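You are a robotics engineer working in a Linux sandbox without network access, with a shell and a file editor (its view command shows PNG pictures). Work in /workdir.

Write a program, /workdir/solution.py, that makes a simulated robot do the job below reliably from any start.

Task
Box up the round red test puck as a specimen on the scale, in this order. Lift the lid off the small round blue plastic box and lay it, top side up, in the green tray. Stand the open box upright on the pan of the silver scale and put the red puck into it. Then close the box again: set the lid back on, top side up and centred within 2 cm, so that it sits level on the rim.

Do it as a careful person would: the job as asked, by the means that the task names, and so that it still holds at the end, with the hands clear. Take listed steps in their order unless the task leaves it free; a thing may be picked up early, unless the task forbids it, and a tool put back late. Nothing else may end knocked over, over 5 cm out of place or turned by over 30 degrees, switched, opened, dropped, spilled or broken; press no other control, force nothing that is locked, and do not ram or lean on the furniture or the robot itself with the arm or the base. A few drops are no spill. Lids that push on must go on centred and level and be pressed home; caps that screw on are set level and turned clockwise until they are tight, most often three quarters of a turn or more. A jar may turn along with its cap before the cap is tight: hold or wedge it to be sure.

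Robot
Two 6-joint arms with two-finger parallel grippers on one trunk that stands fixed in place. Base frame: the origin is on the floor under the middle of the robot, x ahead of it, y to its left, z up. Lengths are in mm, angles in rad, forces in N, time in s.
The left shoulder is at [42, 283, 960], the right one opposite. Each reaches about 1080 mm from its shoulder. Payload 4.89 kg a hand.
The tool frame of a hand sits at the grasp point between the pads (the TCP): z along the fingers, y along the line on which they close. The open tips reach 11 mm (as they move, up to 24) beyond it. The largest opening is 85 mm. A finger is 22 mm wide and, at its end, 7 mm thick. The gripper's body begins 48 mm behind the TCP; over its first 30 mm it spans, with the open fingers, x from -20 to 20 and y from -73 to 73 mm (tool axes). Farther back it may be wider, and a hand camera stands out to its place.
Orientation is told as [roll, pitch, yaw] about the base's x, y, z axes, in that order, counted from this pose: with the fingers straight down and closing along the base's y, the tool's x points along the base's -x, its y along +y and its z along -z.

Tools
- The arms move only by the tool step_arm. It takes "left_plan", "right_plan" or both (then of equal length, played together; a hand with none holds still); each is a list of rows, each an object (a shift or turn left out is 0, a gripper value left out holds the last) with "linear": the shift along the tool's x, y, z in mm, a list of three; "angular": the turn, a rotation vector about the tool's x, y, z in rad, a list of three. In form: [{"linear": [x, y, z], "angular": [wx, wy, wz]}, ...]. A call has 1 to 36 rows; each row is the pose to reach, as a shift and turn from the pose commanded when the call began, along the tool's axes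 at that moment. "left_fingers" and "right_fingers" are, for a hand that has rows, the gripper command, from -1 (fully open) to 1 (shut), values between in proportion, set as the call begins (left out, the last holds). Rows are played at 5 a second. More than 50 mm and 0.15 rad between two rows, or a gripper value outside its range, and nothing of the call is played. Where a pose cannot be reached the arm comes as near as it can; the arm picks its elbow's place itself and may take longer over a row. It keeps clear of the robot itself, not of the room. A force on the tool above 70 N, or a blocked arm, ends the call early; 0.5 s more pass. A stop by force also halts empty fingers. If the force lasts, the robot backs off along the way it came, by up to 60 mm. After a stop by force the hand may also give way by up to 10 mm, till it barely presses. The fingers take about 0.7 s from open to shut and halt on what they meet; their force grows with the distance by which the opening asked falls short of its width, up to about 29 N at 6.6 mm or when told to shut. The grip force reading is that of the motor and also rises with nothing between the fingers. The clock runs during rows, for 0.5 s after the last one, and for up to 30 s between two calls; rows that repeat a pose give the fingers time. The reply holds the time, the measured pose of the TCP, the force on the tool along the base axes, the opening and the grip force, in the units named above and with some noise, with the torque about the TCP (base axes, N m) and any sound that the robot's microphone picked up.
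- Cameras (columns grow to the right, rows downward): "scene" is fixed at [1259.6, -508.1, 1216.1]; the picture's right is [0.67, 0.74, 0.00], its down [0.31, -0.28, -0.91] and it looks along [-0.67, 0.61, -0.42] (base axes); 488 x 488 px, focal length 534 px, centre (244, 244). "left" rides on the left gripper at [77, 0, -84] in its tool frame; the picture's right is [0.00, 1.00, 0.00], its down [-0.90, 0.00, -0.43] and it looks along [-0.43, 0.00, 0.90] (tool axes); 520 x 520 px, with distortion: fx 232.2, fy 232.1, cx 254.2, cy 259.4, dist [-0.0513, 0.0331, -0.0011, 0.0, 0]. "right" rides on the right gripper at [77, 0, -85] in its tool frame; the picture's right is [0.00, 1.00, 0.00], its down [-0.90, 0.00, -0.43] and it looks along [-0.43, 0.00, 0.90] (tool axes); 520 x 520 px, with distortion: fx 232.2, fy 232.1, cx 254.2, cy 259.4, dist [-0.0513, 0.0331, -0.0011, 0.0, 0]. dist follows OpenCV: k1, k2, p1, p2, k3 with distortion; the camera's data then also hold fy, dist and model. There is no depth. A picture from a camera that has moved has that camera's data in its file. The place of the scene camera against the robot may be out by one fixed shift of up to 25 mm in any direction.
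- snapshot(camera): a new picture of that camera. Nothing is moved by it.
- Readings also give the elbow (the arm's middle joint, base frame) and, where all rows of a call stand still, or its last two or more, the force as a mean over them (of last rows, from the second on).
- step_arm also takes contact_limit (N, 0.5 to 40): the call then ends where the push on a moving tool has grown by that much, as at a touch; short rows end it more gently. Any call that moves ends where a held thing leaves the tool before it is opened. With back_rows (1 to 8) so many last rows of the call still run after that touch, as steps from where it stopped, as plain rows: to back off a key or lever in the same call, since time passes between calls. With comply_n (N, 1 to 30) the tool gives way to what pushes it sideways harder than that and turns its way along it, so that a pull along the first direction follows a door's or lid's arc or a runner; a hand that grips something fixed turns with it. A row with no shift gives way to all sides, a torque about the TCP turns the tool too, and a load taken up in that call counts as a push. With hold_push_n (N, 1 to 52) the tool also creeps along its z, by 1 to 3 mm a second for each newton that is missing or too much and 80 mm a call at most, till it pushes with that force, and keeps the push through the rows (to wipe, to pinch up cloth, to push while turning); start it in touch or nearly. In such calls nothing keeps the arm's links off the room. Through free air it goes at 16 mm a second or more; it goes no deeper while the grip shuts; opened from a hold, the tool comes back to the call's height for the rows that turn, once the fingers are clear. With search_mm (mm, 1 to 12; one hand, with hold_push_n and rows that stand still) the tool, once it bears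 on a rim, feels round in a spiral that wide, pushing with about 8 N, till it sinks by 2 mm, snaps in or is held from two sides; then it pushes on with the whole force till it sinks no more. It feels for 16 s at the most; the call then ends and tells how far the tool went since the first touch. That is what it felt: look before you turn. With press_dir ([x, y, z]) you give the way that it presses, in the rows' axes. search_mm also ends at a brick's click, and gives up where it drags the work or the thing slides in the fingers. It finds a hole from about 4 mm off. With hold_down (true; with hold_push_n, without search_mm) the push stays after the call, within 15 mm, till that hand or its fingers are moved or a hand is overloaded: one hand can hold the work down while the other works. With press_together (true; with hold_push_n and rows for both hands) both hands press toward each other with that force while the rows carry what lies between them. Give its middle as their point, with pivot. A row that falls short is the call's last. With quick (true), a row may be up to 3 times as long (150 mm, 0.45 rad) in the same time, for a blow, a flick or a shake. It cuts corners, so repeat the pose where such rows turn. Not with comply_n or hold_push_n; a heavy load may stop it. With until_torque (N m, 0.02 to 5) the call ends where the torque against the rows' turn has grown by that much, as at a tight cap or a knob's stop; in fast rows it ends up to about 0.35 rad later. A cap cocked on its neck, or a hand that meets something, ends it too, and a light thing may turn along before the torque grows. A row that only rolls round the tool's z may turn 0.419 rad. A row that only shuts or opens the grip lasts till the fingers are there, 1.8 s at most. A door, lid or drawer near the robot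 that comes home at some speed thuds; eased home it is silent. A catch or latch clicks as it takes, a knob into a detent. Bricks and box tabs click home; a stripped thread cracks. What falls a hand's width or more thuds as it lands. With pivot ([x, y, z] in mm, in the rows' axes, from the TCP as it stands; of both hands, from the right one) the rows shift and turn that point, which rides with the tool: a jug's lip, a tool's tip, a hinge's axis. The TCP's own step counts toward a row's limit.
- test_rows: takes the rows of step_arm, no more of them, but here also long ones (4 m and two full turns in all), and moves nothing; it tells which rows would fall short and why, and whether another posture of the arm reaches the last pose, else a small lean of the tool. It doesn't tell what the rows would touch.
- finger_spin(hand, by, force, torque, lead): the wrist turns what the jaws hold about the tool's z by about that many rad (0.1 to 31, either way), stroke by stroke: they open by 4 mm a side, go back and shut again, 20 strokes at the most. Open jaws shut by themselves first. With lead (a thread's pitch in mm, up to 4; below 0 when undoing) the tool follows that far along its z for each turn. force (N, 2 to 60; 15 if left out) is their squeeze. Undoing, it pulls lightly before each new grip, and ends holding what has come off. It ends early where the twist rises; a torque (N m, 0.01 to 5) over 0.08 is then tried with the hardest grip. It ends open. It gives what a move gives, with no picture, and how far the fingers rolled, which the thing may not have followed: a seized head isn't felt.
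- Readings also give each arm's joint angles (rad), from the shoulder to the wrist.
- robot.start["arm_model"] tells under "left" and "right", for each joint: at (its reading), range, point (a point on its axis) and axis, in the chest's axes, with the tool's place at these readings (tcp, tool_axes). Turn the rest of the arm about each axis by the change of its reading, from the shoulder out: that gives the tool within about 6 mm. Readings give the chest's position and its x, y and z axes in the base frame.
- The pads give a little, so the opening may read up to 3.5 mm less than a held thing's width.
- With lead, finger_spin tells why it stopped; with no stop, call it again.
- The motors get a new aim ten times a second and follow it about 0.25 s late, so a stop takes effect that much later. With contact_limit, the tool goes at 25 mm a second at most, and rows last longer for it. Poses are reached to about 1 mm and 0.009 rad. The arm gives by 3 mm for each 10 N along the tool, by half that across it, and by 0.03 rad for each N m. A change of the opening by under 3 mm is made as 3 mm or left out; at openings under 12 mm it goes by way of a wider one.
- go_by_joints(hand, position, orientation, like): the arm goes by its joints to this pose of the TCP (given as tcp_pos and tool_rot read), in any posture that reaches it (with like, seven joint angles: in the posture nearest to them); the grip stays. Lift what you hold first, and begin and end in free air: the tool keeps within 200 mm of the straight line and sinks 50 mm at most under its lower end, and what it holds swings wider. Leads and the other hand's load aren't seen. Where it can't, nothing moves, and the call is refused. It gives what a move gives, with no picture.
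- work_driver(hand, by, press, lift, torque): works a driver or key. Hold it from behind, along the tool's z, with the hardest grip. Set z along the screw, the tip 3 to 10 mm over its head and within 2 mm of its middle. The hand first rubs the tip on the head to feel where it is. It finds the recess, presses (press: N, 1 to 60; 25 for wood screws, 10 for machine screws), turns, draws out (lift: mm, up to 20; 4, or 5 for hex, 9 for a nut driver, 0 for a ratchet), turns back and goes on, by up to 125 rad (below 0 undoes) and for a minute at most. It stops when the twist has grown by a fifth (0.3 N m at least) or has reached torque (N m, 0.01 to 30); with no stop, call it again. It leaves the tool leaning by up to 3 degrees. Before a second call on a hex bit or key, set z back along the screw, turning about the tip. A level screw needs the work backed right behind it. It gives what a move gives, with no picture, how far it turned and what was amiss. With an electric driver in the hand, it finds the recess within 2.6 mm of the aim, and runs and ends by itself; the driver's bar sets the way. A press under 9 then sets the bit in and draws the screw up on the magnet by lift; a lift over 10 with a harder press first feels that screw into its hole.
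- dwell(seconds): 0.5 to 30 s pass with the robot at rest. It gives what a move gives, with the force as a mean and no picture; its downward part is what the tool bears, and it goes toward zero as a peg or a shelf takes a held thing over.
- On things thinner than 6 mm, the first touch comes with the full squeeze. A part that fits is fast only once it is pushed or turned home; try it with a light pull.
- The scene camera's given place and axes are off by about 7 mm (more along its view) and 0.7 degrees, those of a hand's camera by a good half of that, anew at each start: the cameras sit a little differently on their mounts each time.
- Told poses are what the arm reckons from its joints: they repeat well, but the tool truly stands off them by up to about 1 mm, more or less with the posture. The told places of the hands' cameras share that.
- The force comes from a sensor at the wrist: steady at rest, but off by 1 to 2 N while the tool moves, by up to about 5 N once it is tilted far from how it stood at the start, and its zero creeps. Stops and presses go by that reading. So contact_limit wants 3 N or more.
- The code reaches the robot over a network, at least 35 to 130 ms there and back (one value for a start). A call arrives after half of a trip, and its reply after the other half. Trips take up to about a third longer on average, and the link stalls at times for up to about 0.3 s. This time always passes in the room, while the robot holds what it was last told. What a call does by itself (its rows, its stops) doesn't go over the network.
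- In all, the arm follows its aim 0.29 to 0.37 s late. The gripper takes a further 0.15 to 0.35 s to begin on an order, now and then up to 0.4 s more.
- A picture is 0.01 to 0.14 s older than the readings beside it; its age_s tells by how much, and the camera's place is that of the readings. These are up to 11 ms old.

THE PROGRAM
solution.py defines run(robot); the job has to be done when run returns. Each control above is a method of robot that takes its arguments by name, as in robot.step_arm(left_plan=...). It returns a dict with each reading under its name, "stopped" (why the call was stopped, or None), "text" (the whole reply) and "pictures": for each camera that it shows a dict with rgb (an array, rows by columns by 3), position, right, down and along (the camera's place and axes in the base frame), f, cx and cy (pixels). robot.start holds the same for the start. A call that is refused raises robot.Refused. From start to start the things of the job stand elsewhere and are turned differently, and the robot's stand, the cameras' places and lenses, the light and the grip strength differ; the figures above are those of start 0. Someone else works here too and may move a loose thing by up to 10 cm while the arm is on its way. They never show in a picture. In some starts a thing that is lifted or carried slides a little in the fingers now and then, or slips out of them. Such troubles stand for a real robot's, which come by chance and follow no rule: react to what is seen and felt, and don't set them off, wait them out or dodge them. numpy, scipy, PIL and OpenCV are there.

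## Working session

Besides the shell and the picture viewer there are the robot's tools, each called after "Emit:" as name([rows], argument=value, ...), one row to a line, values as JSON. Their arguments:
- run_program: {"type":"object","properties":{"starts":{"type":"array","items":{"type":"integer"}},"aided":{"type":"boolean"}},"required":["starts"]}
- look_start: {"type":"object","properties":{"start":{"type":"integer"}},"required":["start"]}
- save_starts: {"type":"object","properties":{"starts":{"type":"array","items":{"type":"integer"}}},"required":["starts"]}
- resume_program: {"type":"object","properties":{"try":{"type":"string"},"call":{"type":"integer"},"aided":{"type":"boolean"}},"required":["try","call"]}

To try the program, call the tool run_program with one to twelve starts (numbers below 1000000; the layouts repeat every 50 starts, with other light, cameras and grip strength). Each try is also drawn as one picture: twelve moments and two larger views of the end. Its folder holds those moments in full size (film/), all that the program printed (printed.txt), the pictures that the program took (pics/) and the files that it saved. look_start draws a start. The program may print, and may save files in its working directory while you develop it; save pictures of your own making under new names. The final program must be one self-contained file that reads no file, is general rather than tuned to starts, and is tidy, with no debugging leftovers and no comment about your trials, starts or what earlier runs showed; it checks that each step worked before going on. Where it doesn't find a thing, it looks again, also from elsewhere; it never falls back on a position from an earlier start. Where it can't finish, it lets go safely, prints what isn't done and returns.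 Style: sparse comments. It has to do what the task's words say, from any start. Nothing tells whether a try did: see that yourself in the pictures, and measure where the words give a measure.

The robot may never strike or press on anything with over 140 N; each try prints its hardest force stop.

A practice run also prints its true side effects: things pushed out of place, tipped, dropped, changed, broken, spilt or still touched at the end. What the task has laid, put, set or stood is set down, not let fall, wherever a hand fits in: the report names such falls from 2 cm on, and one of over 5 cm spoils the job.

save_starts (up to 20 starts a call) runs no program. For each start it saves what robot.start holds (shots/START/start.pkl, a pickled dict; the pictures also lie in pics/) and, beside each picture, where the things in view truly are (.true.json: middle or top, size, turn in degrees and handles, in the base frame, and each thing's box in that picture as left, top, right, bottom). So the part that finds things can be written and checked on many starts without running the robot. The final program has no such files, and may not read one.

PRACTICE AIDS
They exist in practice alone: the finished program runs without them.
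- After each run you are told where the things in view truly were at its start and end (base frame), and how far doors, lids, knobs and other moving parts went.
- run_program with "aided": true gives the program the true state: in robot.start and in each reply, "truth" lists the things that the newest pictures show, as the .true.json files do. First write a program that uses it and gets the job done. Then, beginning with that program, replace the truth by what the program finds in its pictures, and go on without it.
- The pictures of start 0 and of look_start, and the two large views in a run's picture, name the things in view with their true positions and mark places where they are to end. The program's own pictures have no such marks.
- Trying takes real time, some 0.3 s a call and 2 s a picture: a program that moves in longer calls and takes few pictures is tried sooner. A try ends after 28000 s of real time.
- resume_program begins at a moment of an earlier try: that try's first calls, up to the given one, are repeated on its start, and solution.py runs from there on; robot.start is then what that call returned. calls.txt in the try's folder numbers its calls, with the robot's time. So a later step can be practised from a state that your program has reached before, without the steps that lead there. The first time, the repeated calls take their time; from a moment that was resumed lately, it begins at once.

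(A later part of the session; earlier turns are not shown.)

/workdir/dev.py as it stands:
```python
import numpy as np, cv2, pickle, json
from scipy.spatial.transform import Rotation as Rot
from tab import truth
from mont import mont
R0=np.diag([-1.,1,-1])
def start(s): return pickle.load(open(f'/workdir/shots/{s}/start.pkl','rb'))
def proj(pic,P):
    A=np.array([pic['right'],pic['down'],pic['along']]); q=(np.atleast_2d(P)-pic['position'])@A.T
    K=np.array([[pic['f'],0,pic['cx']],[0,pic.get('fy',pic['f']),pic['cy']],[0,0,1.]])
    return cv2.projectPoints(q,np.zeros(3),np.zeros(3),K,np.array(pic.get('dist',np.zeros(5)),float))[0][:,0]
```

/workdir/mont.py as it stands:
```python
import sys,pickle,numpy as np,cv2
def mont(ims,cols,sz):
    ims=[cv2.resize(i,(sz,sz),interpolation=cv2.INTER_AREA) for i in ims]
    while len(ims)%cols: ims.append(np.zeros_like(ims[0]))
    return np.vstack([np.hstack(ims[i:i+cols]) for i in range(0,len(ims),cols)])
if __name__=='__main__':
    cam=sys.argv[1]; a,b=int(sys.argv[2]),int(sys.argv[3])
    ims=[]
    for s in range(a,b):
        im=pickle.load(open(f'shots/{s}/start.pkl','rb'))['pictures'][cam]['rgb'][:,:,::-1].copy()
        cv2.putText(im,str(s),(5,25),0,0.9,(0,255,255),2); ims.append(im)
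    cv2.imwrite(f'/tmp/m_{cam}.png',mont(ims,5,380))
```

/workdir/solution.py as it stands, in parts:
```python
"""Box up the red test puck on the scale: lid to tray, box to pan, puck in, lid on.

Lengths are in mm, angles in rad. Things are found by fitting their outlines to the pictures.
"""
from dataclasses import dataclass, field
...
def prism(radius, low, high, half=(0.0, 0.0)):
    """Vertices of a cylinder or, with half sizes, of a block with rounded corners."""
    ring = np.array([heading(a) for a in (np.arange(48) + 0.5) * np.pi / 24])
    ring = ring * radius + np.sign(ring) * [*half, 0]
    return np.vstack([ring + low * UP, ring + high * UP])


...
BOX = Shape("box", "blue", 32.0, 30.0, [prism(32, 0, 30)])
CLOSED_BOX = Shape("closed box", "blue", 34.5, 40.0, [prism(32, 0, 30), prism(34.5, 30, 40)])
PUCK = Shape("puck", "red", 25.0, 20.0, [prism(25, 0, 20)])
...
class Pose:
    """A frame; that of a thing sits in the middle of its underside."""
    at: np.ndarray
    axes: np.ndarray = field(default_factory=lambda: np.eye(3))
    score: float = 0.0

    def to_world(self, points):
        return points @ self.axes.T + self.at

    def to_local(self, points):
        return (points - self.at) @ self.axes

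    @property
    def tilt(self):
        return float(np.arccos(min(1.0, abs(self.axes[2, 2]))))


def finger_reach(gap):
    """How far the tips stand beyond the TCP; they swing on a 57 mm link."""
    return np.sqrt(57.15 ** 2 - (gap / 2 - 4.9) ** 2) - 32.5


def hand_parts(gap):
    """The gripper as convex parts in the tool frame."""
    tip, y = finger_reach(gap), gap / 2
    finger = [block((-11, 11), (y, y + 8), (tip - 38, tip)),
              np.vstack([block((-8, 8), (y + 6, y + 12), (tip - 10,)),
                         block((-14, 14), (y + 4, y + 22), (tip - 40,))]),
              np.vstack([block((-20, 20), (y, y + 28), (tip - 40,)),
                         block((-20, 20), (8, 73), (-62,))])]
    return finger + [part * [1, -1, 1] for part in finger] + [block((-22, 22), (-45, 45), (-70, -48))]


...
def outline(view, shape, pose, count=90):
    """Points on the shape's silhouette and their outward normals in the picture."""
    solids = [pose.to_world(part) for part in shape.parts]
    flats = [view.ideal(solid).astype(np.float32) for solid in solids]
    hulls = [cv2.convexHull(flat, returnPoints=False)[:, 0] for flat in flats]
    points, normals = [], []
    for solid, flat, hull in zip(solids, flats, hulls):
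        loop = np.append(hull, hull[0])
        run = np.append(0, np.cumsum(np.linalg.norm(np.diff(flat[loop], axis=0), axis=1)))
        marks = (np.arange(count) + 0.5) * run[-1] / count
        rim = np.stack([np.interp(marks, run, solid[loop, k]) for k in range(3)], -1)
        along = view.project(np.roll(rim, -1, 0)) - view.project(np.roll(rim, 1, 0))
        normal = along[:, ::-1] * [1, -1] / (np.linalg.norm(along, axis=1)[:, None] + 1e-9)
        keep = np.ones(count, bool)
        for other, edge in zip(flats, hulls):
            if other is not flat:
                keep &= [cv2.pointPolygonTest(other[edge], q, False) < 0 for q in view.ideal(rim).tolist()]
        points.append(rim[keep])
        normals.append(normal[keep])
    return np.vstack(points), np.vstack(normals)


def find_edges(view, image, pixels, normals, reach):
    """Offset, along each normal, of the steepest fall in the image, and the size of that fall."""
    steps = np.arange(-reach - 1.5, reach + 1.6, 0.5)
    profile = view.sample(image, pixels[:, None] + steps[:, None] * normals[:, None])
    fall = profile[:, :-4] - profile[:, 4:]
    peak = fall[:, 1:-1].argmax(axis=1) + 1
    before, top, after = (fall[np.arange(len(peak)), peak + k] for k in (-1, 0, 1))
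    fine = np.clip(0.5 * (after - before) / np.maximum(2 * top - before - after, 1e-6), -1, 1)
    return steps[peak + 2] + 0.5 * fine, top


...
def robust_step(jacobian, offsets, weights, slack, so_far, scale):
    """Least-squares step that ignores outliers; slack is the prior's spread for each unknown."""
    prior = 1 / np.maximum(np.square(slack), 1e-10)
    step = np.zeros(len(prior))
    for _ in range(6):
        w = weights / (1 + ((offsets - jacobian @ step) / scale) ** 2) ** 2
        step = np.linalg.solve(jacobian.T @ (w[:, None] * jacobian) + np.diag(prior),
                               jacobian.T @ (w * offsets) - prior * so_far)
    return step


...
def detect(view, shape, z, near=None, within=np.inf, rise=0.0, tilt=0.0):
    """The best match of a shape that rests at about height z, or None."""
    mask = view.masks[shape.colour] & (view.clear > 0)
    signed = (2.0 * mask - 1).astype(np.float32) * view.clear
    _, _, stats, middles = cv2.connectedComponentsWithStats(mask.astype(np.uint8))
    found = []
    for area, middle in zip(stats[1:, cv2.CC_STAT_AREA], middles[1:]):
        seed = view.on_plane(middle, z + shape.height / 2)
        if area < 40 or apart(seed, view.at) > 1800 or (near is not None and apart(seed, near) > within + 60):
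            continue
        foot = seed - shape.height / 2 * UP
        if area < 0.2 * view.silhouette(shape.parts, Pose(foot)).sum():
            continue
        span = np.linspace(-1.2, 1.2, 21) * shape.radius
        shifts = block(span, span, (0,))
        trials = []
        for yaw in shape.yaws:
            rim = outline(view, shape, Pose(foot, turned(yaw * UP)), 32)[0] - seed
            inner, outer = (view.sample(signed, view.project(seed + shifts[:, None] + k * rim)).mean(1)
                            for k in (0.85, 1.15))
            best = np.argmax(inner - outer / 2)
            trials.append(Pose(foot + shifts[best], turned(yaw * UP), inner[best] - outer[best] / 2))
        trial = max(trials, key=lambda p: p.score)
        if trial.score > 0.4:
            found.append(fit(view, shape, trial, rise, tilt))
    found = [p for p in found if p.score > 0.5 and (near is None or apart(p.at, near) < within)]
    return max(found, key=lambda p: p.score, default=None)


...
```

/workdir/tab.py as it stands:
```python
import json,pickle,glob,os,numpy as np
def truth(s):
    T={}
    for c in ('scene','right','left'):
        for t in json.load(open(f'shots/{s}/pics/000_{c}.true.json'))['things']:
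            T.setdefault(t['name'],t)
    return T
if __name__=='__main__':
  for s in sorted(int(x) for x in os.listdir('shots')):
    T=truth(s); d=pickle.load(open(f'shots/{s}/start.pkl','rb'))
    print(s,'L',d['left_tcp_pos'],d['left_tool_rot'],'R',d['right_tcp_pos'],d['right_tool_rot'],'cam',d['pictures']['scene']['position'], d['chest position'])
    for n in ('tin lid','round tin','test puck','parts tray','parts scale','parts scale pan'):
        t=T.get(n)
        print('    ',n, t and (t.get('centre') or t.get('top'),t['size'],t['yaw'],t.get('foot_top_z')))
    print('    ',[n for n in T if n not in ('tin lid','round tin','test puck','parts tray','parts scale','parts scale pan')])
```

View /tmp/a.png

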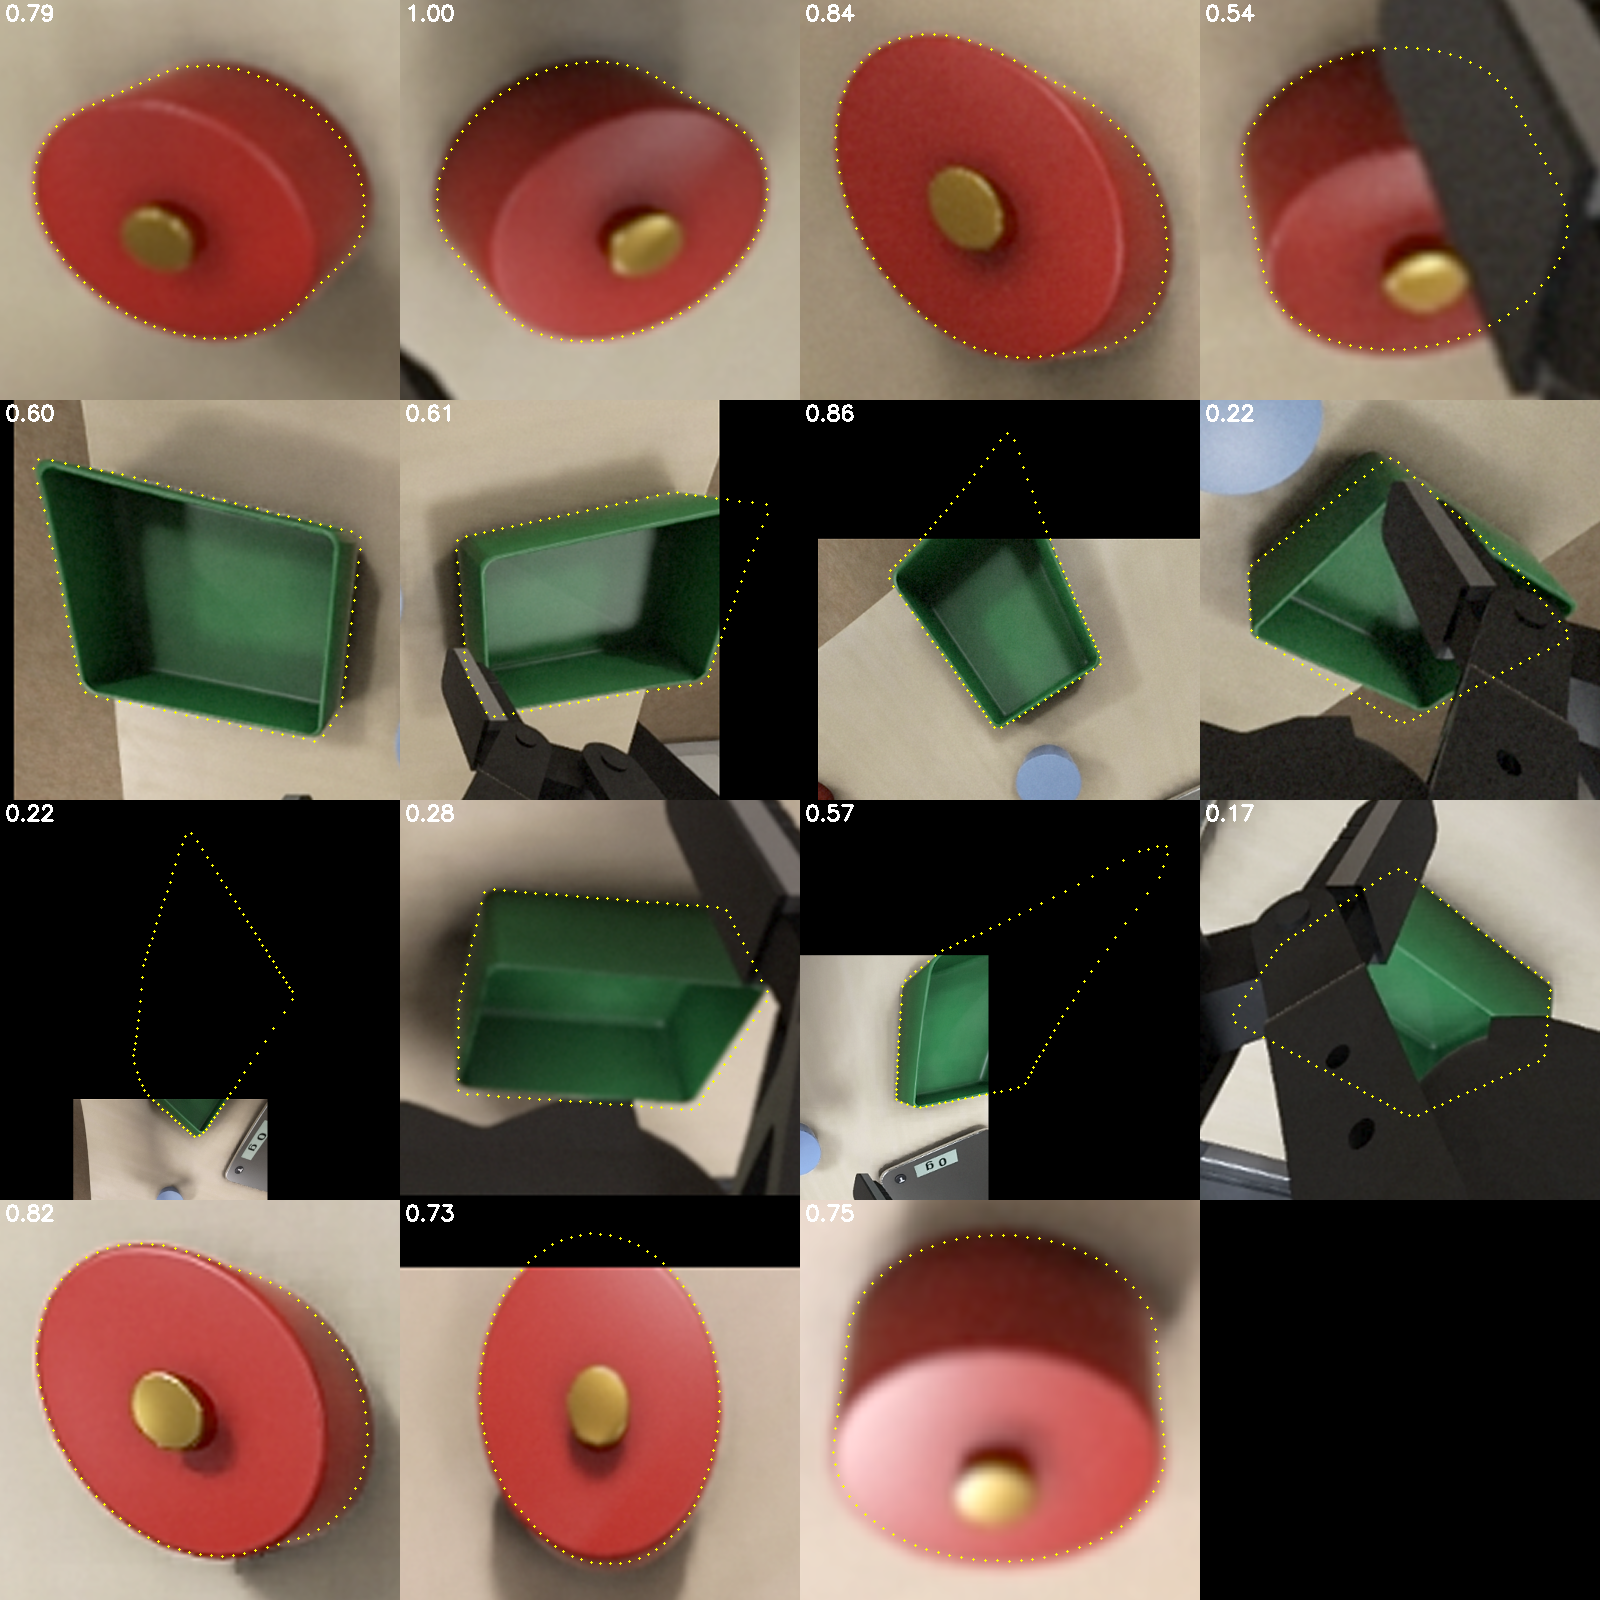

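```bash
cd /workdir; cat > src/p1_vision.py <<'E'
"""Box up the red test puck on the scale: lid to tray, box to pan, puck in, lid on.

Lengths are in mm, angles in rad. Things are found by fitting their outlines to the pictures.
"""
from dataclasses import dataclass, field
from functools import cached_property
from itertools import product

import cv2
import numpy as np
from scipy.spatial.transform import Rotation

UP = np.array([0.0, 0.0, 1.0])
OPEN_GAP = 85.0
FLOOR = 2.0                     # thickness of the floor of the tray and of the box
TRAY_INSIDE = (62.5, 52.5)      # half sizes
SCALE_SIZE = (220.0, 170.0)
DISPLAY_SHIFT, PAN_SHIFT = 88.0, 18.0   # from the scale's middle, to opposite ends


class Trouble(Exception):
    """Something didn't work; it may be tried again."""


# ---------------------------------------------------------------- geometry

def turned(vector):
    return cv2.Rodrigues(np.asarray(vector, float))[0]


def heading(angle):
    return np.array([np.cos(angle), np.sin(angle), 0.0])


def wrapped(angle):
    return (angle + np.pi) % (2 * np.pi) - np.pi


def apart(a, b):
    return np.linalg.norm((a - b)[..., :2], axis=-1)


def ring(radius, z=0.0, count=48):
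    return np.array([radius * heading(a) + z * UP for a in (np.arange(count) + 0.5) * 2 * np.pi / count])


def prism(radius, low, high, half=(0.0, 0.0)):
    """Vertices of a cylinder or, with half sizes, of a block with rounded corners."""
    points = np.vstack([ring(radius, low), ring(radius, high)])
    return points + np.sign(points) * [*half, 0]


def block(xs, ys, zs):
    return np.array(list(product(xs, ys, zs)), float)


def best(poses):
    return max((p for p in poses if p is not None), key=lambda p: p.score, default=None)


@dataclass
class Pose:
    """A frame; that of a thing sits in the middle of its underside."""
    at: np.ndarray
    axes: np.ndarray = field(default_factory=lambda: np.eye(3))
    score: float = 0.0

    def to_world(self, points):
        return points @ self.axes.T + self.at

    def to_local(self, points):
        return (points - self.at) @ self.axes

    def carrying(self, other):
        return Pose(self.to_world(other.at), self.axes @ other.axes, other.score)

    def relative(self, other):
        return Pose(self.to_local(other.at), self.axes.T @ other.axes, other.score)

    @property
    def tilt(self):
        return np.arccos(np.clip(self.axes[2, 2], -1, 1))

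    @property
    def yaw(self):
        return np.arctan2(self.axes[1, 0], self.axes[0, 0])


@dataclass(eq=False)
class Shape:
    name: str
    colour: str
    radius: float
    height: float
    parts: list
    yaws: tuple = (0.0,)


LID = Shape("lid", "blue", 34.5, 10.0, [prism(34.5, 0, 10)])
BOX = Shape("box", "blue", 32.0, 30.0, [prism(32, 0, 30)])
CLOSED_BOX = Shape("closed box", "blue", 34.5, 40.0, [prism(32, 0, 30), prism(34.5, 30, 40)])
PUCK = Shape("puck", "red", 25.0, 20.0, [prism(25, 0, 20)])
TRAY = Shape("tray", "green", 65.0, 40.0, [prism(6, 0, 40, (58.5, 48.5))], tuple(np.arange(12) * np.pi / 12))
SCALE = Shape("scale", "", 110.0, 18.0, [prism(15, 0, 18, (110, 70))])
BARE_SPOT = Shape("free spot", "", 60.0, 0.0, [])


def finger_reach(gap):
    """How far the tips stand beyond the TCP; they swing on a 57 mm link."""
    return np.sqrt(57.15 ** 2 - (gap / 2 - 4.9) ** 2) - 32.5


def hand_parts(gap):
    """The gripper as convex parts in the tool frame."""
    tip, y = finger_reach(gap), gap / 2
    finger = [block((-11, 11), (y, y + 8), (tip - 38, tip)),
              np.vstack([block((-8, 8), (y + 6, y + 12), (tip - 10,)),
                         block((-14, 14), (y + 4, y + 26), (tip - 42,))]),
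              np.vstack([block((-20, 20), (y, y + 28), (tip - 42,)),
                         block((-20, 20), (8, 73), (-62,))])]
    return finger + [part * [1, -1, 1] for part in finger] + [block((-22, 22), (-45, 45), (-70, -50))]


# ---------------------------------------------------------------- pictures

def told_camera(picture):
    return Pose(np.array(picture["position"], float), np.array([picture[k] for k in ("right", "down", "along")]).T)


class View:
    """A picture, its camera, and which of its pixels are clear of the hand and its load."""

    def __init__(self, picture, camera=None):
        self.camera = camera or told_camera(picture)
        self.focal = np.array([picture["f"], picture.get("fy", picture["f"])])
        self.centre = np.array([picture["cx"], picture["cy"]])
        self.dist = np.array(picture.get("dist", np.zeros(5)), float)
        self.rgb = cv2.GaussianBlur(picture["rgb"].astype(np.float32), (0, 0), 0.7)
        self.clear = np.ones(self.rgb.shape[:2], np.float32)
        r, g, b = cv2.split(self.rgb)
        self.level = level = self.rgb.max(axis=2) + 10
        pink = (level > 150) & ((r - 2 * g + b) / level > 0.12) & ((r - g) / level > 0.15)
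        self.masks = {"blue": ((b - g) / level > 0.06) & ((b - r) / level > 0.13),
                      "red": ((r - np.maximum(g, b)) / level > 0.42) | pink,
                      "green": (g - np.maximum(r, b)) / level > 0.15}
        self.tints = {"blue": b - (r + g) / 2, "red": r - g, "green": g - (r + b) / 2}

    @cached_property
    def tabletop(self):
        """Brightness against the table's where a pixel has the table's hue, else 0."""
        r, g, b = cv2.split(cv2.blur(self.rgb, (3, 3)))
        warm, rosy = (r - b) / self.level, (r - g) / self.level
        likely = (self.clear > 0) & (warm > 0.12) & (warm < 0.5) & (rosy > 0)
        if not likely.any():
            return np.zeros_like(self.level)
        likely &= self.level >= 0.7 * np.percentile(self.level[likely], 90)
        alike = (np.abs(warm - np.median(warm[likely])) < 0.08) & (np.abs(rosy - np.median(rosy[likely])) < 0.05)
        return alike * self.clear * self.level / np.median(self.level[likely])

    def ideal(self, points):
        local = self.camera.to_local(points)
        return np.clip(local[..., :2] / np.maximum(local[..., 2:], 1e-3), -30, 30)

    def project(self, points):
        x, y = np.moveaxis(self.ideal(points), -1, 0)
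        k1, k2, p1, p2, k3 = self.dist
        r2 = np.minimum(x * x + y * y, 4.0)
        gain = 1 + r2 * (k1 + r2 * (k2 + r2 * k3)) + 2 * (p1 * y + p2 * x)
        return np.stack([x * gain + p2 * r2, y * gain + p1 * r2], -1) * self.focal + self.centre

    def on_plane(self, pixel, z):
        flat = ((np.asarray(pixel) - self.centre) / self.focal).reshape(1, 1, 2)
        ray = self.camera.axes @ np.append(cv2.undistortPoints(flat, np.eye(3), self.dist), 1)
        return self.camera.at + ray * (z - self.camera.at[2]) / min(ray[2], -1e-3)

    def read(self, image, points):
        return sample(image, self.project(points))

    def silhouette(self, parts, pose, grow=0):
        mask = np.zeros(self.clear.shape, np.uint8)
        for part in parts:
            corners = self.project(pose.to_world(part)).round().astype(np.int32)
            cv2.fillConvexPoly(mask, cv2.convexHull(corners), 1)
        return cv2.dilate(mask, np.ones((2 * grow + 1,) * 2, np.uint8)) > 0

    def hide(self, parts, pose):
        self.clear[self.silhouette(parts, pose, 4)] = 0


def sample(image, pixels):
    """The image at a list or grid of pixels; 0 outside it."""
    grid = pixels.astype(np.float32).reshape(len(pixels), -1, 2)
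    values = cv2.remap(image.astype(np.float32, copy=False), grid, None, cv2.INTER_LINEAR)
    return values.reshape(pixels.shape[:-1] + image.shape[2:])


def outline(view, shape, pose, count=90):
    """Points on the shape's silhouette and their outward normals in the picture."""
    solids = [pose.to_world(part) for part in shape.parts]
    flats = [view.ideal(solid).astype(np.float32) for solid in solids]
    hulls = [cv2.convexHull(flat, returnPoints=False)[:, 0] for flat in flats]
    points, normals = [], []
    for solid, flat, hull in zip(solids, flats, hulls):
        loop = np.append(hull, hull[0])
        run = np.append(0, np.cumsum(np.linalg.norm(np.diff(flat[loop], axis=0), axis=1)))
        marks = (np.arange(count) + 0.5) * run[-1] / count
        rim = np.stack([np.interp(marks, run, solid[loop, k]) for k in range(3)], -1)
        along = view.project(np.roll(rim, -1, 0)) - view.project(np.roll(rim, 1, 0))
        normal = along[:, ::-1] * [1, -1] / (np.linalg.norm(along, axis=1)[:, None] + 1e-9)
        keep = np.ones(count, bool)
        for other, edge in zip(flats, hulls):
            if other is not flat:
                keep &= [cv2.pointPolygonTest(other[edge], q, False) <= 0 for q in view.ideal(rim).tolist()]
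        points.append(rim[keep])
        normals.append(normal[keep])
    return np.vstack(points), np.vstack(normals)


def find_edges(image, pixels, normals, reach):
    """Offset, along each normal, of the steepest fall in the image, and the size of that fall."""
    steps = np.arange(-reach - 1.5, reach + 1.6, 0.5)
    profile = sample(image, pixels[:, None] + steps[:, None] * normals[:, None])
    fall = profile[:, :-4] - profile[:, 4:]
    peak = fall[:, 1:-1].argmax(axis=1) + 1
    before, top, after = (fall[np.arange(len(peak)), peak + k] for k in (-1, 0, 1))
    fine = np.clip(0.5 * (after - before) / np.maximum(2 * top - before - after, 1e-6), -1, 1)
    return steps[peak + 2] + 0.5 * fine, top


def edge_motion(view, points, normals):
    """Pixels that each edge moves along its normal per mm of its point along x, y and z."""
    base = view.project(points)
    return np.stack([((view.project(points + 0.1 * d) - base) * normals).sum(1) for d in np.eye(3)], -1) * 10


def robust_step(jacobian, offsets, usable, slack, so_far, scale):
    """Least-squares step that ignores outliers; slack is the prior's spread for each unknown."""
    prior = 1 / np.maximum(np.square(slack), 1e-10)
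    step = np.zeros(len(prior))
    for _ in range(6):
        weights = usable / (1 + ((offsets - jacobian @ step) / scale) ** 2) ** 2
        step = np.linalg.solve(jacobian.T @ (weights[:, None] * jacobian) + np.diag(prior),
                               jacobian.T @ (weights * offsets) - prior * so_far)
    return step


def fit(view, shape, pose, rise=0.0, tilt=(0.0, 0.0), least=0.6):
    """Refine a pose on the colour edges; rise and tilt say how far its height and slant may stray.

    The score is the share of the visible outline that matches, if the share `least` is visible.
    """
    slack = np.array([30, 30, rise, *tilt, 0.3 * (len(shape.yaws) > 1)])
    at, axes, total = pose.at, pose.axes, np.zeros(6)
    for reach in (10, 8, 6, 4, 3, 3):
        points, normals = outline(view, shape, Pose(at, axes))
        pixels = view.project(points)
        offsets, falls = find_edges(view.tints[shape.colour], pixels, normals, reach)
        edges = pixels + offsets[:, None] * normals
        inside, outside = (sample(view.masks[shape.colour], edges + k * normals) > 0.5 for k in (-3, 3))
        shown = sample(view.clear, pixels) > 0.99
        if shape.colour == "blue":      # lid and box may overlap in the picture
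            shown &= sample(view.masks["blue"], pixels + 4 * normals) < 0.5 if reach < 4 else True
        good = shown & inside & ~outside & (falls > 3)
        motion = edge_motion(view, points, normals)
        jacobian = np.hstack([motion, np.cross(points - at, motion)])
        step = robust_step(jacobian, offsets + 0.25, good, slack, total, reach / 2)
        at, axes, total = at + step[:3], turned(step[3:]) @ axes, total + step
    allowed = 0.8 + 0.015 * shape.radius * np.linalg.norm(motion, axis=1) * (1 + (shape is TRAY))
    hits = np.sum(good & (np.abs(offsets + 0.25 - jacobian @ step) < allowed))
    return Pose(at, axes, hits / max(shown.sum(), least * len(shown)))


def guesses(view, shape, z, near=None, within=np.inf):
    """Rough upright poses at height z, one for each patch of the shape's colour that could be it."""
    mask = view.masks[shape.colour] & (view.clear > 0)
    signed = (2.0 * mask - 1).astype(np.float32) * view.clear
    _, _, stats, middles = cv2.connectedComponentsWithStats(mask.astype(np.uint8))
    span = np.linspace(-1.2, 1.2, 25) * shape.radius
    shifts = block(span, span, (0,))
    for area, middle in zip(stats[1:, cv2.CC_STAT_AREA], middles[1:]):
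        if area < 40:
            continue
        seed = view.on_plane(middle, z + shape.height / 2)
        foot = seed - shape.height / 2 * UP
        if apart(seed, view.camera.at) > 1800 or (near is not None and apart(seed, near) > within):
            continue
        if area < 0.15 * view.silhouette(shape.parts, Pose(foot)).sum():
            continue
        trials = []
        for yaw in shape.yaws:
            rim = outline(view, shape, Pose(foot, turned(yaw * UP)), 32)[0] - seed
            inner, outer = (view.read(signed, seed + shifts[:, None] + k * rim).mean(1) for k in (0.85, 1.15))
            match = inner - outer / 2
            trials.append(Pose(foot + shifts[match.argmax()], turned(yaw * UP), match.max()))
        if best(trials).score > 0.3:
            yield best(trials)


def looks_right(view, shape, pose):
    """Tell the open box, with its light rim round a dark inside, from the plain lid."""
    if shape not in (LID, BOX) or np.linalg.norm(pose.at - view.camera.at) > 400:
        return True
    rim, inside = (pose.to_world(ring(shape.radius - inset, shape.height)) for inset in (1.5, 7))
    shown = view.read(view.clear, rim) * view.read(view.clear, inside) > 0.99
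    ratio = view.read(view.level, rim)[shown] / view.read(view.level, inside)[shown]
    return shown.sum() < 8 or (np.median(ratio) > 1.2) == (shape is BOX)


def detect(view, shape, z, near=None, within=np.inf, **freedom):
    """The best match of a shape that rests at about height z, or None."""
    poses = (fit(view, shape, guess, **freedom) for guess in guesses(view, shape, z, near, within))
    return best(p for p in poses if p.score > 0.55 and looks_right(view, shape, p))


def scale_evidence(view, middle, yaw, half, cell, unseen):
    """On a level grid, how well each of the scale's four sides and a display at either end would match."""
    axes = turned(yaw * UP)
    ticks = np.arange(-half, half + 1, cell)
    grid = middle + ticks[:, None, None] * axes[:, 0] + ticks[None, :, None] * axes[:, 1]
    pixels = view.project(grid)
    r, g, b = cv2.split(sample(view.rgb, pixels))
    shown = cv2.erode(sample(view.clear, pixels), np.ones((3, 3), np.uint8)) > 0.99
    level = r + g + b + 40

    def mean(image, length, width):
        return cv2.blur(image.astype(np.float32), (int(width / cell) | 1, int(length / cell) | 1))

    def ahead(image, distance, axis):
        return np.roll(image, -round(distance / cell), axis)

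    sides = []
    for axis, sign in product((0, 1), (1, -1)):
        warmer, lighter = (ahead(a, sign * cell, axis) - ahead(a, -sign * cell, axis)
                           for a in ((r - b) / level, np.log(level)))
        edge = np.clip(warmer / 0.035, -0.3, 1) / 2 + np.clip(np.abs(lighter) / 0.2, 0, 1) / 2
        strip = (0, SCALE_SIZE[1] - 30) if axis == 0 else (SCALE_SIZE[0] - 30, 0)
        sides.append(ahead(mean(np.where(shown, edge, unseen), *strip), sign * SCALE_SIZE[axis] / 2, axis))
    green = np.where(shown, (g - r) / level, 0)
    patch, beside = mean(green, 20, 60), mean(green, 12, 60)
    display = np.clip((patch - ahead(beside, 22, 0) / 2 - ahead(beside, -22, 0) / 2) / 0.025, 0, 1)
    display *= (patch < 0.08) & (mean(shown, 56, 60) > 0.7)
    rim = int(SCALE_SIZE[0] / 2 / cell) + 2
    inner = np.s_[rim:-rim, rim:-rim]
    return (grid[inner], np.array([side[inner] for side in sides]),
            ahead(display, DISPLAY_SHIFT, 0)[inner], ahead(display, -DISPLAY_SHIFT, 0)[inner])


def match_scale(view, middle, yaw, half, cell):
    """The best place for the scale's top at this yaw, with its x away from the display."""
    grid, sides, front, back = scale_evidence(view, middle, yaw, half, cell, 0.35)
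    score = 0.55 * sides.mean(axis=0) + 0.2 * sides.min(axis=0) + 0.25 * np.maximum(front, back)
    peak = np.unravel_index(score.argmax(), score.shape)
    return Pose(grid[peak], turned((yaw + np.pi * (front[peak] > back[peak])) * UP), score[peak])


def detect_scale(view, table, near, within):
    """The scale's pose, with its origin under the middle of the pan, or None."""
    middle = np.array([near[0], near[1], table + SCALE.height])
    top = best(match_scale(view, middle, yaw, within + 130, 5) for yaw in np.radians(np.arange(0, 180, 5)))
    top = best(match_scale(view, top.at, top.yaw + d, 140, 4) for d in np.radians(np.arange(-4, 5)))
    return top.carrying(Pose(np.array([PAN_SHIFT, 0, -SCALE.height]), score=top.score)) if top.score > 0.68 else None


def scale_stands(view, pose):
    """Whether all that shows of the scale's sides is still where it was."""
    _, sides, _, _ = scale_evidence(view, pose.to_world(np.array([-PAN_SHIFT, 0, SCALE.height])), pose.yaw, 128, 4, 0.7)
    return sides.min(axis=0).max() > 0.45


def fit_mount(picture, mount, gap):
    """A hand camera's true pose in the tool frame, from the edges of the open finger pads."""
    view = View(picture, mount)
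    tip, y = finger_reach(gap), gap / 2
    edges = [((8.6, y + 1.5, tip), (8.6, y + 5, tip)), ((5, y, tip), (-5, y, tip)),
             ((-10.8, y, tip - 6), (-10.8, y, tip - 28))]
    points, normals = [], []
    for (a, b), side in product(edges, (1, -1)):
        line = np.linspace(a, b, 10) * [1, side, 1]
        first, last, pad = view.project(np.array([line[0], line[-1], [0, side * y, tip - 15]]))
        normal = (last - first)[::-1] * [1, -1] / np.linalg.norm(last - first)
        points.append(line)
        normals.append(np.tile(normal * np.sign(normal @ (first - pad)), (10, 1)))
    points, normals = np.vstack(points), np.vstack(normals)
    dark = -view.rgb.mean(axis=2)
    across, along = np.arange(-12, 12.1), np.arange(-20, 20.1, 2)
    shifts = block(across, across, along) @ mount.axes.T
    pixels, probes = view.project(points[1::2] - shifts[:, None]), 2 * normals[1::2]
    contrast = sample(dark, pixels - probes) - sample(dark, pixels + probes)
    shift = shifts[np.argmax(np.sqrt(np.clip(contrast, 0, None)).sum(axis=1))]
    for reach in (3, 2, 2):
        offsets, falls = find_edges(dark, view.project(points - shift), normals, reach)
        jacobian = -edge_motion(view, points - shift, normals)
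        step = robust_step(jacobian, offsets, falls > 12, np.full(3, 6.0), shift, 1.0)
        shift = shift + step
    hits = (falls > 12) & (np.abs(offsets - jacobian @ step) < 0.8)
    return Pose(mount.at + shift, mount.axes, hits.mean())
E
cat > src/p2_arm.py <<'E'


# ---------------------------------------------------------------- arms

@dataclass
class Stance:
    """A tool pose: the fingers point down and lean towards the heading yaw; the camera rides behind."""
    at: np.ndarray
    yaw: float
    lean: float = 0.0

    @property
    def tool(self):
        return Pose(self.at, turned(self.yaw * UP) @ turned([0, np.pi - self.lean, 0]))

    def moved(self, shift):
        return Stance(self.at + shift, self.yaw, self.lean)

    def at_height(self, z):
        return self.moved((z - self.at[2]) * UP)


class Arm:
    def __init__(self, robot, side):
        self.robot, self.side, self.reading = robot, side, robot.start
        self.load = self.grip = None        # the held shape and its pose in the tool frame
        self.mount = self.told_mount = self.tool.relative(told_camera(robot.start["pictures"][side]))
        model = robot.start["arm_model"][side]
        points, across = np.array(model["point"]), np.array(model["axis"][1])
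        flat = points - np.outer(points @ across, across)
        self.base = np.array([*points[0, :2], points[1, 2]]) + robot.start["chest position"]
        self.offset = (points[5] - points[0]) @ across
        self.span = np.linalg.norm(flat[3] - flat[1]) + np.linalg.norm(flat[4] - flat[3])
        self.link = np.linalg.norm(np.cross(points[6] - points[5], model["axis"][6]))
        self.length = abs((model["tcp"] - points[5]) @ model["axis"][6])

    @property
    def gap(self):
        return self.reading[self.side + "_finger_gap"]

    @property
    def tool(self):
        axes = Rotation.from_euler("xyz", self.reading[self.side + "_tool_rot"]).as_matrix()
        return Pose(np.array(self.reading[self.side + "_tcp_pos"], float), axes * [-1, 1, -1])

    @property
    def stance(self):
        tool = self.tool
        yaw = np.arctan2(-tool.axes[0, 1], tool.axes[1, 1])
        return Stance(tool.at, yaw, np.arctan2(tool.axes[:, 2] @ heading(yaw), -tool.axes[2, 2]))

    def bearing(self, point):
        """The heading of the arm's plane when its wrist is over the point."""
        x, y, _ = point - self.base
        return np.arctan2(y, x) - np.arcsin(np.clip(self.offset / np.hypot(x, y), -1, 1))

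    def twist(self, stance):
        return wrapped(stance.yaw - self.bearing(stance.at))

    def reaches(self, stance, margin=12.0):
        tool = stance.tool
        wrist = tool.at - self.length * tool.axes[:, 2]
        across = heading(self.bearing(wrist) + np.pi / 2)
        link = np.cross(tool.axes[:, 2], across)
        link /= np.linalg.norm(link)
        stretch = np.linalg.norm(wrist - self.link * link - self.offset * across - self.base)
        return 230 < stretch < self.span - margin and -tool.axes[:, 0] @ link > np.cos(2.85)

    def drawn_in(self, stance):
        """The stance, moved towards the robot as far as it takes to reach it."""
        for _ in range(80):
            if self.reaches(stance, 6.0) or apart(stance.at, self.base) < 500:
                break
            stance = stance.moved(-5 * heading(self.bearing(stance.at)))
        return stance

    def play(self, poses, **options):
        tool = self.tool
        rows = [{"linear": tool.to_local(p.at).tolist(),
                 "angular": Rotation.from_matrix(tool.axes.T @ p.axes).as_rotvec().tolist()} for p in poses]
        self.reading = self.robot.step_arm(**{self.side + "_plan": rows}, **options)
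        return self.reading["stopped"]

    def move(self, goal, pace, **options):
        """Go straight to the goal at up to pace mm a row; returns why the arm stopped early, if it did."""
        start = self.stance
        first, last = (self.bearing(s.at) + self.twist(s) for s in (start, goal))
        turn = np.hypot(last - first, goal.lean - start.lean)
        rows = int(np.ceil(max(np.linalg.norm(goal.at - start.at) / pace, turn / 0.12, 1)))
        speeds = np.array([0.3, 0.7] + [1.0] * (rows - 2) + [0.7, 0.3] if pace > 10 else [1.0] * rows + [0.0])
        path = [Stance(start.at + s * (goal.at - start.at), first + s * (last - first),
                       start.lean + s * (goal.lean - start.lean)).tool for s in np.cumsum(speeds) / speeds.sum()]
        stopped = None
        for piece in np.array_split(path, int(np.ceil(max(len(path) / 36, turn / 2.5)))):
            stopped = stopped or self.play(piece, **options)
        if self.load and not self.holds(self.load):
            raise Trouble(f"the {self.load.name} slipped out of the fingers")
        return stopped

    def go(self, goal, pace=None):
        stopped = self.move(goal, pace or (25.0 if self.load else 42.0))
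        if stopped or np.linalg.norm(self.tool.at - goal.at) > 8:
            raise Trouble(f"the {self.side} arm didn't get there ({stopped or 'out of reach'})")

    def feel(self, goal, pace=5.0):
        """Move slowly and stop at a touch; tells whether there was one."""
        return bool(self.move(goal, pace, contact_limit=4.5))

    def set_gap(self, gap):
        self.play([self.tool], **{self.side + "_fingers": float(1 - 2 * gap / OPEN_GAP)})

    def holds(self, shape):
        return -7 < self.gap - 2 * shape.radius < 3

    def look(self, picture=None):
        """A view from the hand; on the way it checks the camera's mount or how the load lies."""
        picture = picture or self.robot.snapshot(camera=self.side)["pictures"][self.side]
        if self.mount.score < 0.9 and self.gap > OPEN_GAP - 2:
            mount = fit_mount(picture, self.told_mount, self.gap)
            self.mount = mount if mount.score > max(self.mount.score, 0.6) else self.mount
        view = View(picture, self.tool.carrying(self.mount))
        view.hide(hand_parts(self.gap), self.tool)
        if self.load:
            self.follow_load(View(picture, self.mount))
            view.hide(self.load.parts, self.tool.carrying(self.grip))
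        return view

    def follow_load(self, view):
        """Between the pads a load can only slide along x and z, and swing about y."""
        def refit(dx, dz):
            return fit(view, self.load, Pose(self.grip.at + [dx, 0, dz], self.grip.axes), 10, (0, 0.1))

        grip = refit(0, 0)
        if grip.score < 0.75:
            grip = best(refit(dx, dz) for dx, dz in product((-8, 0, 8), (-6, 0, 6)))
        if grip.score < 0.45:
            raise Trouble(f"can't see how the {self.load.name} lies in the fingers")
        self.grip = grip
E
cat > src/p3_job.py <<'E'


# ---------------------------------------------------------------- the job

@dataclass(eq=False)
class Site:
    """Where a thing is put: over the origin of a marker, with its underside at the height rest."""
    name: str
    marker: Shape
    rest: float
    tolerance: float


IN_TRAY = Site("in the tray", TRAY, FLOOR, 32.0)
ON_PAN = Site("on the pan", SCALE, SCALE.height, 32.0)
IN_BOX = Site("in the box", BOX, FLOOR, 8.0)
ON_BOX = Site("on the box", BOX, BOX.height, 7.0)
ON_TABLE = Site("on the table", BARE_SPOT, 0.0, 40.0)

CARRY_HEIGHT, LOOK_HEIGHT, SEARCH_HEIGHT = 58.0, 190.0, 290.0    # over the table
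TRAY_GAP = 78.0
SHALLOW_GRIP = 8.0      # the fingers don't fit into the box beside the puck, so they take it by its top
CAMERA_CORNERS = block((60, 105), (-28, 28), (-72,))
ROUNDS = 18


def grip_depth(shape, site):
    """How far below the thing's top the lowest corner of a fingertip goes."""
    return SHALLOW_GRIP if site is IN_BOX else min(shape.height - 1.8, 22.0)


def leans(shape, site):
    """The leans of the hand that leave the pads enough hold on the thing, least first."""
    steps = [a for a in np.radians(np.arange(4, 37, 4)) if grip_depth(shape, site) - 11 * np.sin(a) > 5.5]
    return [0.0] + [sign * a for a in steps for sign in (1, -1)]


def grasp_stance(shape, pose, site, yaw, lean):
    """The stance that takes the thing by its sides, leaning by so much against the thing's axis."""
    axis = pose.axes[:, 2]
    slope = np.arctan2(-axis @ heading(yaw), axis[2])
    depth = grip_depth(shape, site) - 11 * abs(np.sin(lean))
    forward = np.cos(slope) * heading(yaw) + np.sin(slope) * UP
    tips = Stance(pose.at + (shape.height - depth) * axis + depth / 2 * np.tan(lean) * forward, yaw, slope + lean)
    return tips.moved(-finger_reach(2 * shape.radius) * tips.tool.axes[:, 2])


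def release_stance(grip, point, yaw):
    """The stance that holds a load upright with its underside at the point."""
    stance = Stance(point, yaw, np.arctan2(-grip.axes[0, 2], -grip.axes[2, 2]))
    return stance.moved(-stance.tool.axes @ grip.at)


class Job:
    def __init__(self, robot):
        self.robot = robot
        self.arms = [Arm(robot, "left"), Arm(robot, "right")]
        self.working = None
        self.table = None
        self.where = {}
        self.views = []
        self.lid_was_laid = self.puck_inside = False

    # -- looking

    def look(self, arm, picture=None):
        self.views = self.views[:2] + self.views[2:][-5:] + [arm.look(picture)]
        return self.views[-1]

    def engage(self, arm):
        """Give this arm the table; the other one waits by its shoulder."""
        if self.working is not arm:
            self.park(next(other for other in self.arms if other is not arm))
            self.working = arm

    def park(self, arm):
        self.rise(arm, LOOK_HEIGHT)
        spot = arm.base + [400, 0, 110]
        if np.linalg.norm(arm.tool.at - spot) > 30:
            arm.go(Stance(spot, arm.bearing(spot)))

    def rise(self, arm, height):
        """Straight up till the fingers are over all low things, then on as the reach allows."""
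        for z in (min(height, 85.0), height):
            if self.table is not None and arm.tool.at[2] < self.table + z - 10:
                arm.go(arm.drawn_in(arm.stance.at_height(self.table + z)))

    def overlook(self, arm, point, height=LOOK_HEIGHT, twist=0.0):
        """A view of the point from well above."""
        self.engage(arm)
        self.rise(arm, 130.0 if apart(arm.tool.at, point) > 150 else 85.0)
        yaw = arm.bearing(point) + twist
        stance = Stance(point, yaw).at_height(self.table + height)
        if apart(arm.drawn_in(stance).at, point) > 80 and not arm.load and not twist:
            stance.lean = 0.3
        arm.go(arm.drawn_in(stance))
        return self.look(arm)

    def search_views(self, near=None):
        """Ever more views: from over the last known place, from the fixed camera, from all round."""
        if near is not None:
            arm = min(self.arms, key=lambda a: apart(a.base, near) - 100 * (a is self.working))
            yield self.overlook(arm, near, SEARCH_HEIGHT, 0.8)
        yield View(self.robot.snapshot(camera="scene")["pictures"]["scene"])
        for arm in self.arms:
            self.engage(arm)
            self.rise(arm, LOOK_HEIGHT)
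            z = arm.tool.at[2] if self.table is None else self.table + SEARCH_HEIGHT
            for inward, distance in ((0, 480), (0.8, 480), (0.7, 760), (0.35, 760), (0, 760)):
                spot = arm.base + distance * heading(-np.sign(arm.base[1]) * inward)
                arm.go(arm.drawn_in(Stance(spot, arm.bearing(spot)).at_height(z)))
                yield self.look(arm)

    def survey(self):
        """Find the table's height and the things, first in the pictures of the start."""
        pictures = self.robot.start["pictures"]
        views = [self.look(arm, pictures[arm.side]) for arm in self.arms] + [View(pictures["scene"])]
        self.measure_table(views)
        if self.table is None and not any(self.measure_table([view]) for view in self.search_views()):
            raise Trouble("nothing of the job is in sight")
        for shape in (CLOSED_BOX, TRAY, SCALE, PUCK):
            poses = [self.seen_in(view, shape) for view in views]
            for pose in filter(None, poses[:2]):
                pose.score += 0.2       # the hands' cameras are the more exact
            self.where[shape] = best(poses) or self.search(shape)

    def measure_table(self, views):
        """The things' sizes in the pictures tell how far away they are."""
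        starts = self.arms[0].base[2] - np.array([80, 160, 240, 320])
        poses = [best(detect(view, shape, z, rise=80) for z in starts)
                 for view, shape in product(views, (CLOSED_BOX, TRAY, PUCK))]
        heights = [p.at[2] for p in poses if p and p.score > 0.7]
        self.table = float(np.median(heights)) if heights else None
        return bool(heights)

    def seen_in(self, view, shape, near=None, within=230.0):
        """The shape's pose in this view, upright on one of the known levels unless it clearly isn't."""
        if shape is SCALE:
            return detect_scale(view, self.table, *((near, within) if near is not None else ((700, 0), 600)))
        if shape in (TRAY, CLOSED_BOX):
            return detect(view, shape, self.table, near, within, rise=12)
        usual = self.where[shape].at[2] if shape in self.where else self.table
        levels = self.table + np.array([0, FLOOR, SCALE.height, BOX.height, SCALE.height + BOX.height])
        usual = levels[np.abs(levels - usual).argmin()]
        upright = detect(view, shape, usual, near, within)
        if upright and upright.score > 0.85 or np.linalg.norm(view.camera.at - (upright.at if upright else 0)) > 450 and near is None:
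            return upright
        other = best(detect(view, shape, z, near, within) for z in levels if abs(z - usual) > 5)
        askew = best(detect(view, shape, z, near, within, rise=20, tilt=(0.4, 0.4)) for z in levels[::2])
        options = [(upright, 0.22), (other, 0.14), (askew, 0.0)]
        return max(((p.score + bonus, i, p) for i, (p, bonus) in enumerate(options) if p), default=(0, 0, None))[2]

    def search(self, shape):
        last = self.where.get(shape)
        for view in self.search_views(last.at if last else None):
            pose = self.seen_in(view, shape)
            if pose:
                return pose
        raise Trouble(f"the {shape.name} is nowhere to be seen")

    def inspect(self, arm, shape):
        """Look at a thing from above and note where it is; search for it if it has gone."""
        for twist in (0.0, 0.0, -0.7, 0.7):
            expected = self.where[shape].at
            pose = self.seen_in(self.overlook(arm, expected, twist=twist), shape, expected)
            self.where[shape] = pose or self.search(shape)
            if pose and apart(pose.at, expected) < 70:
                return
        raise Trouble(f"no good view of the {shape.name}")

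    def find_closed_box(self, arm):
        """A close view of the closed box fixes the table's height."""
        self.inspect(arm, CLOSED_BOX)
        box = self.where[CLOSED_BOX]
        arm.go(arm.drawn_in(Stance(box.at + 105 * UP, arm.bearing(box.at))))
        box = detect(self.look(arm), CLOSED_BOX, box.at[2], box.at, 230, rise=12)
        if box is None or box.score < 0.7 or arm.mount.score == 0 or apart(box.at, arm.tool.at) > 120:
            raise Trouble("no good close view of the closed box")
        self.table = box.at[2]
        self.where.update({BOX: box, LID: Pose(box.at + BOX.height * UP)})
        del self.where[CLOSED_BOX]

    # -- planning

    def aim(self, site):
        """Where the underside of the thing is to go."""
        point = self.where[site.marker].at.copy()
        if site.marker is not BOX:
            point[2] = self.table
        if site is ON_PAN:      # a far pan is used on its near side
            arm = min(self.arms, key=lambda a: apart(a.base, point))
            over = Stance(point + 110 * UP, arm.bearing(point))
            point -= heading(over.yaw) * min(apart(arm.drawn_in(over).at, point), 20.0)
        return point + site.rest * UP

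    def crowding(self, stance, gap, shape):
        """A cost for the parts of the hand that aren't known to be in free space."""
        tip, y = finger_reach(gap), gap / 2
        fingers = np.vstack([block((-11, 0, 11), (y + 8,), (tip,)), block((-8, 8), (y + 12,), (tip - 10,)),
                             block((-10, 10), (y + 20,), (tip - 33,))])
        body = np.vstack([block((-25, 0, 25), (y + 40,), (-50, -78)), CAMERA_CORNERS])
        fingers, body = (stance.tool.to_world(np.vstack([part, part * [1, -1, 1]])) for part in (fingers, body))
        points = np.vstack([fingers, body])
        low = points[:, 2] < self.table + 55
        free = np.zeros(len(points), bool)
        for view in self.views:
            seen = view.read(view.tabletop, points) > 0.3
            free |= seen if view is self.views[-1] else seen & ~low
        cost = 0.12 * np.sum(~free[:len(fingers)]) + 0.4 * np.sum(~free[len(fingers):])
        tray = self.where[TRAY]
        near_tray = points[points[:, 2] < self.table + TRAY.height + 4]
        if len(near_tray):
            outside = (np.abs(tray.to_local(near_tray)[:, :2]) - TRAY_INSIDE).max(axis=1)
            inside = (np.abs(tray.to_local(stance.at)[:2]) < TRAY_INSIDE).all()
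            cost += 0.5 * np.clip(outside.max() + 6 if inside else 12 - outside.min(), 0, None)
        for other in {LID, BOX, PUCK} - {shape}:
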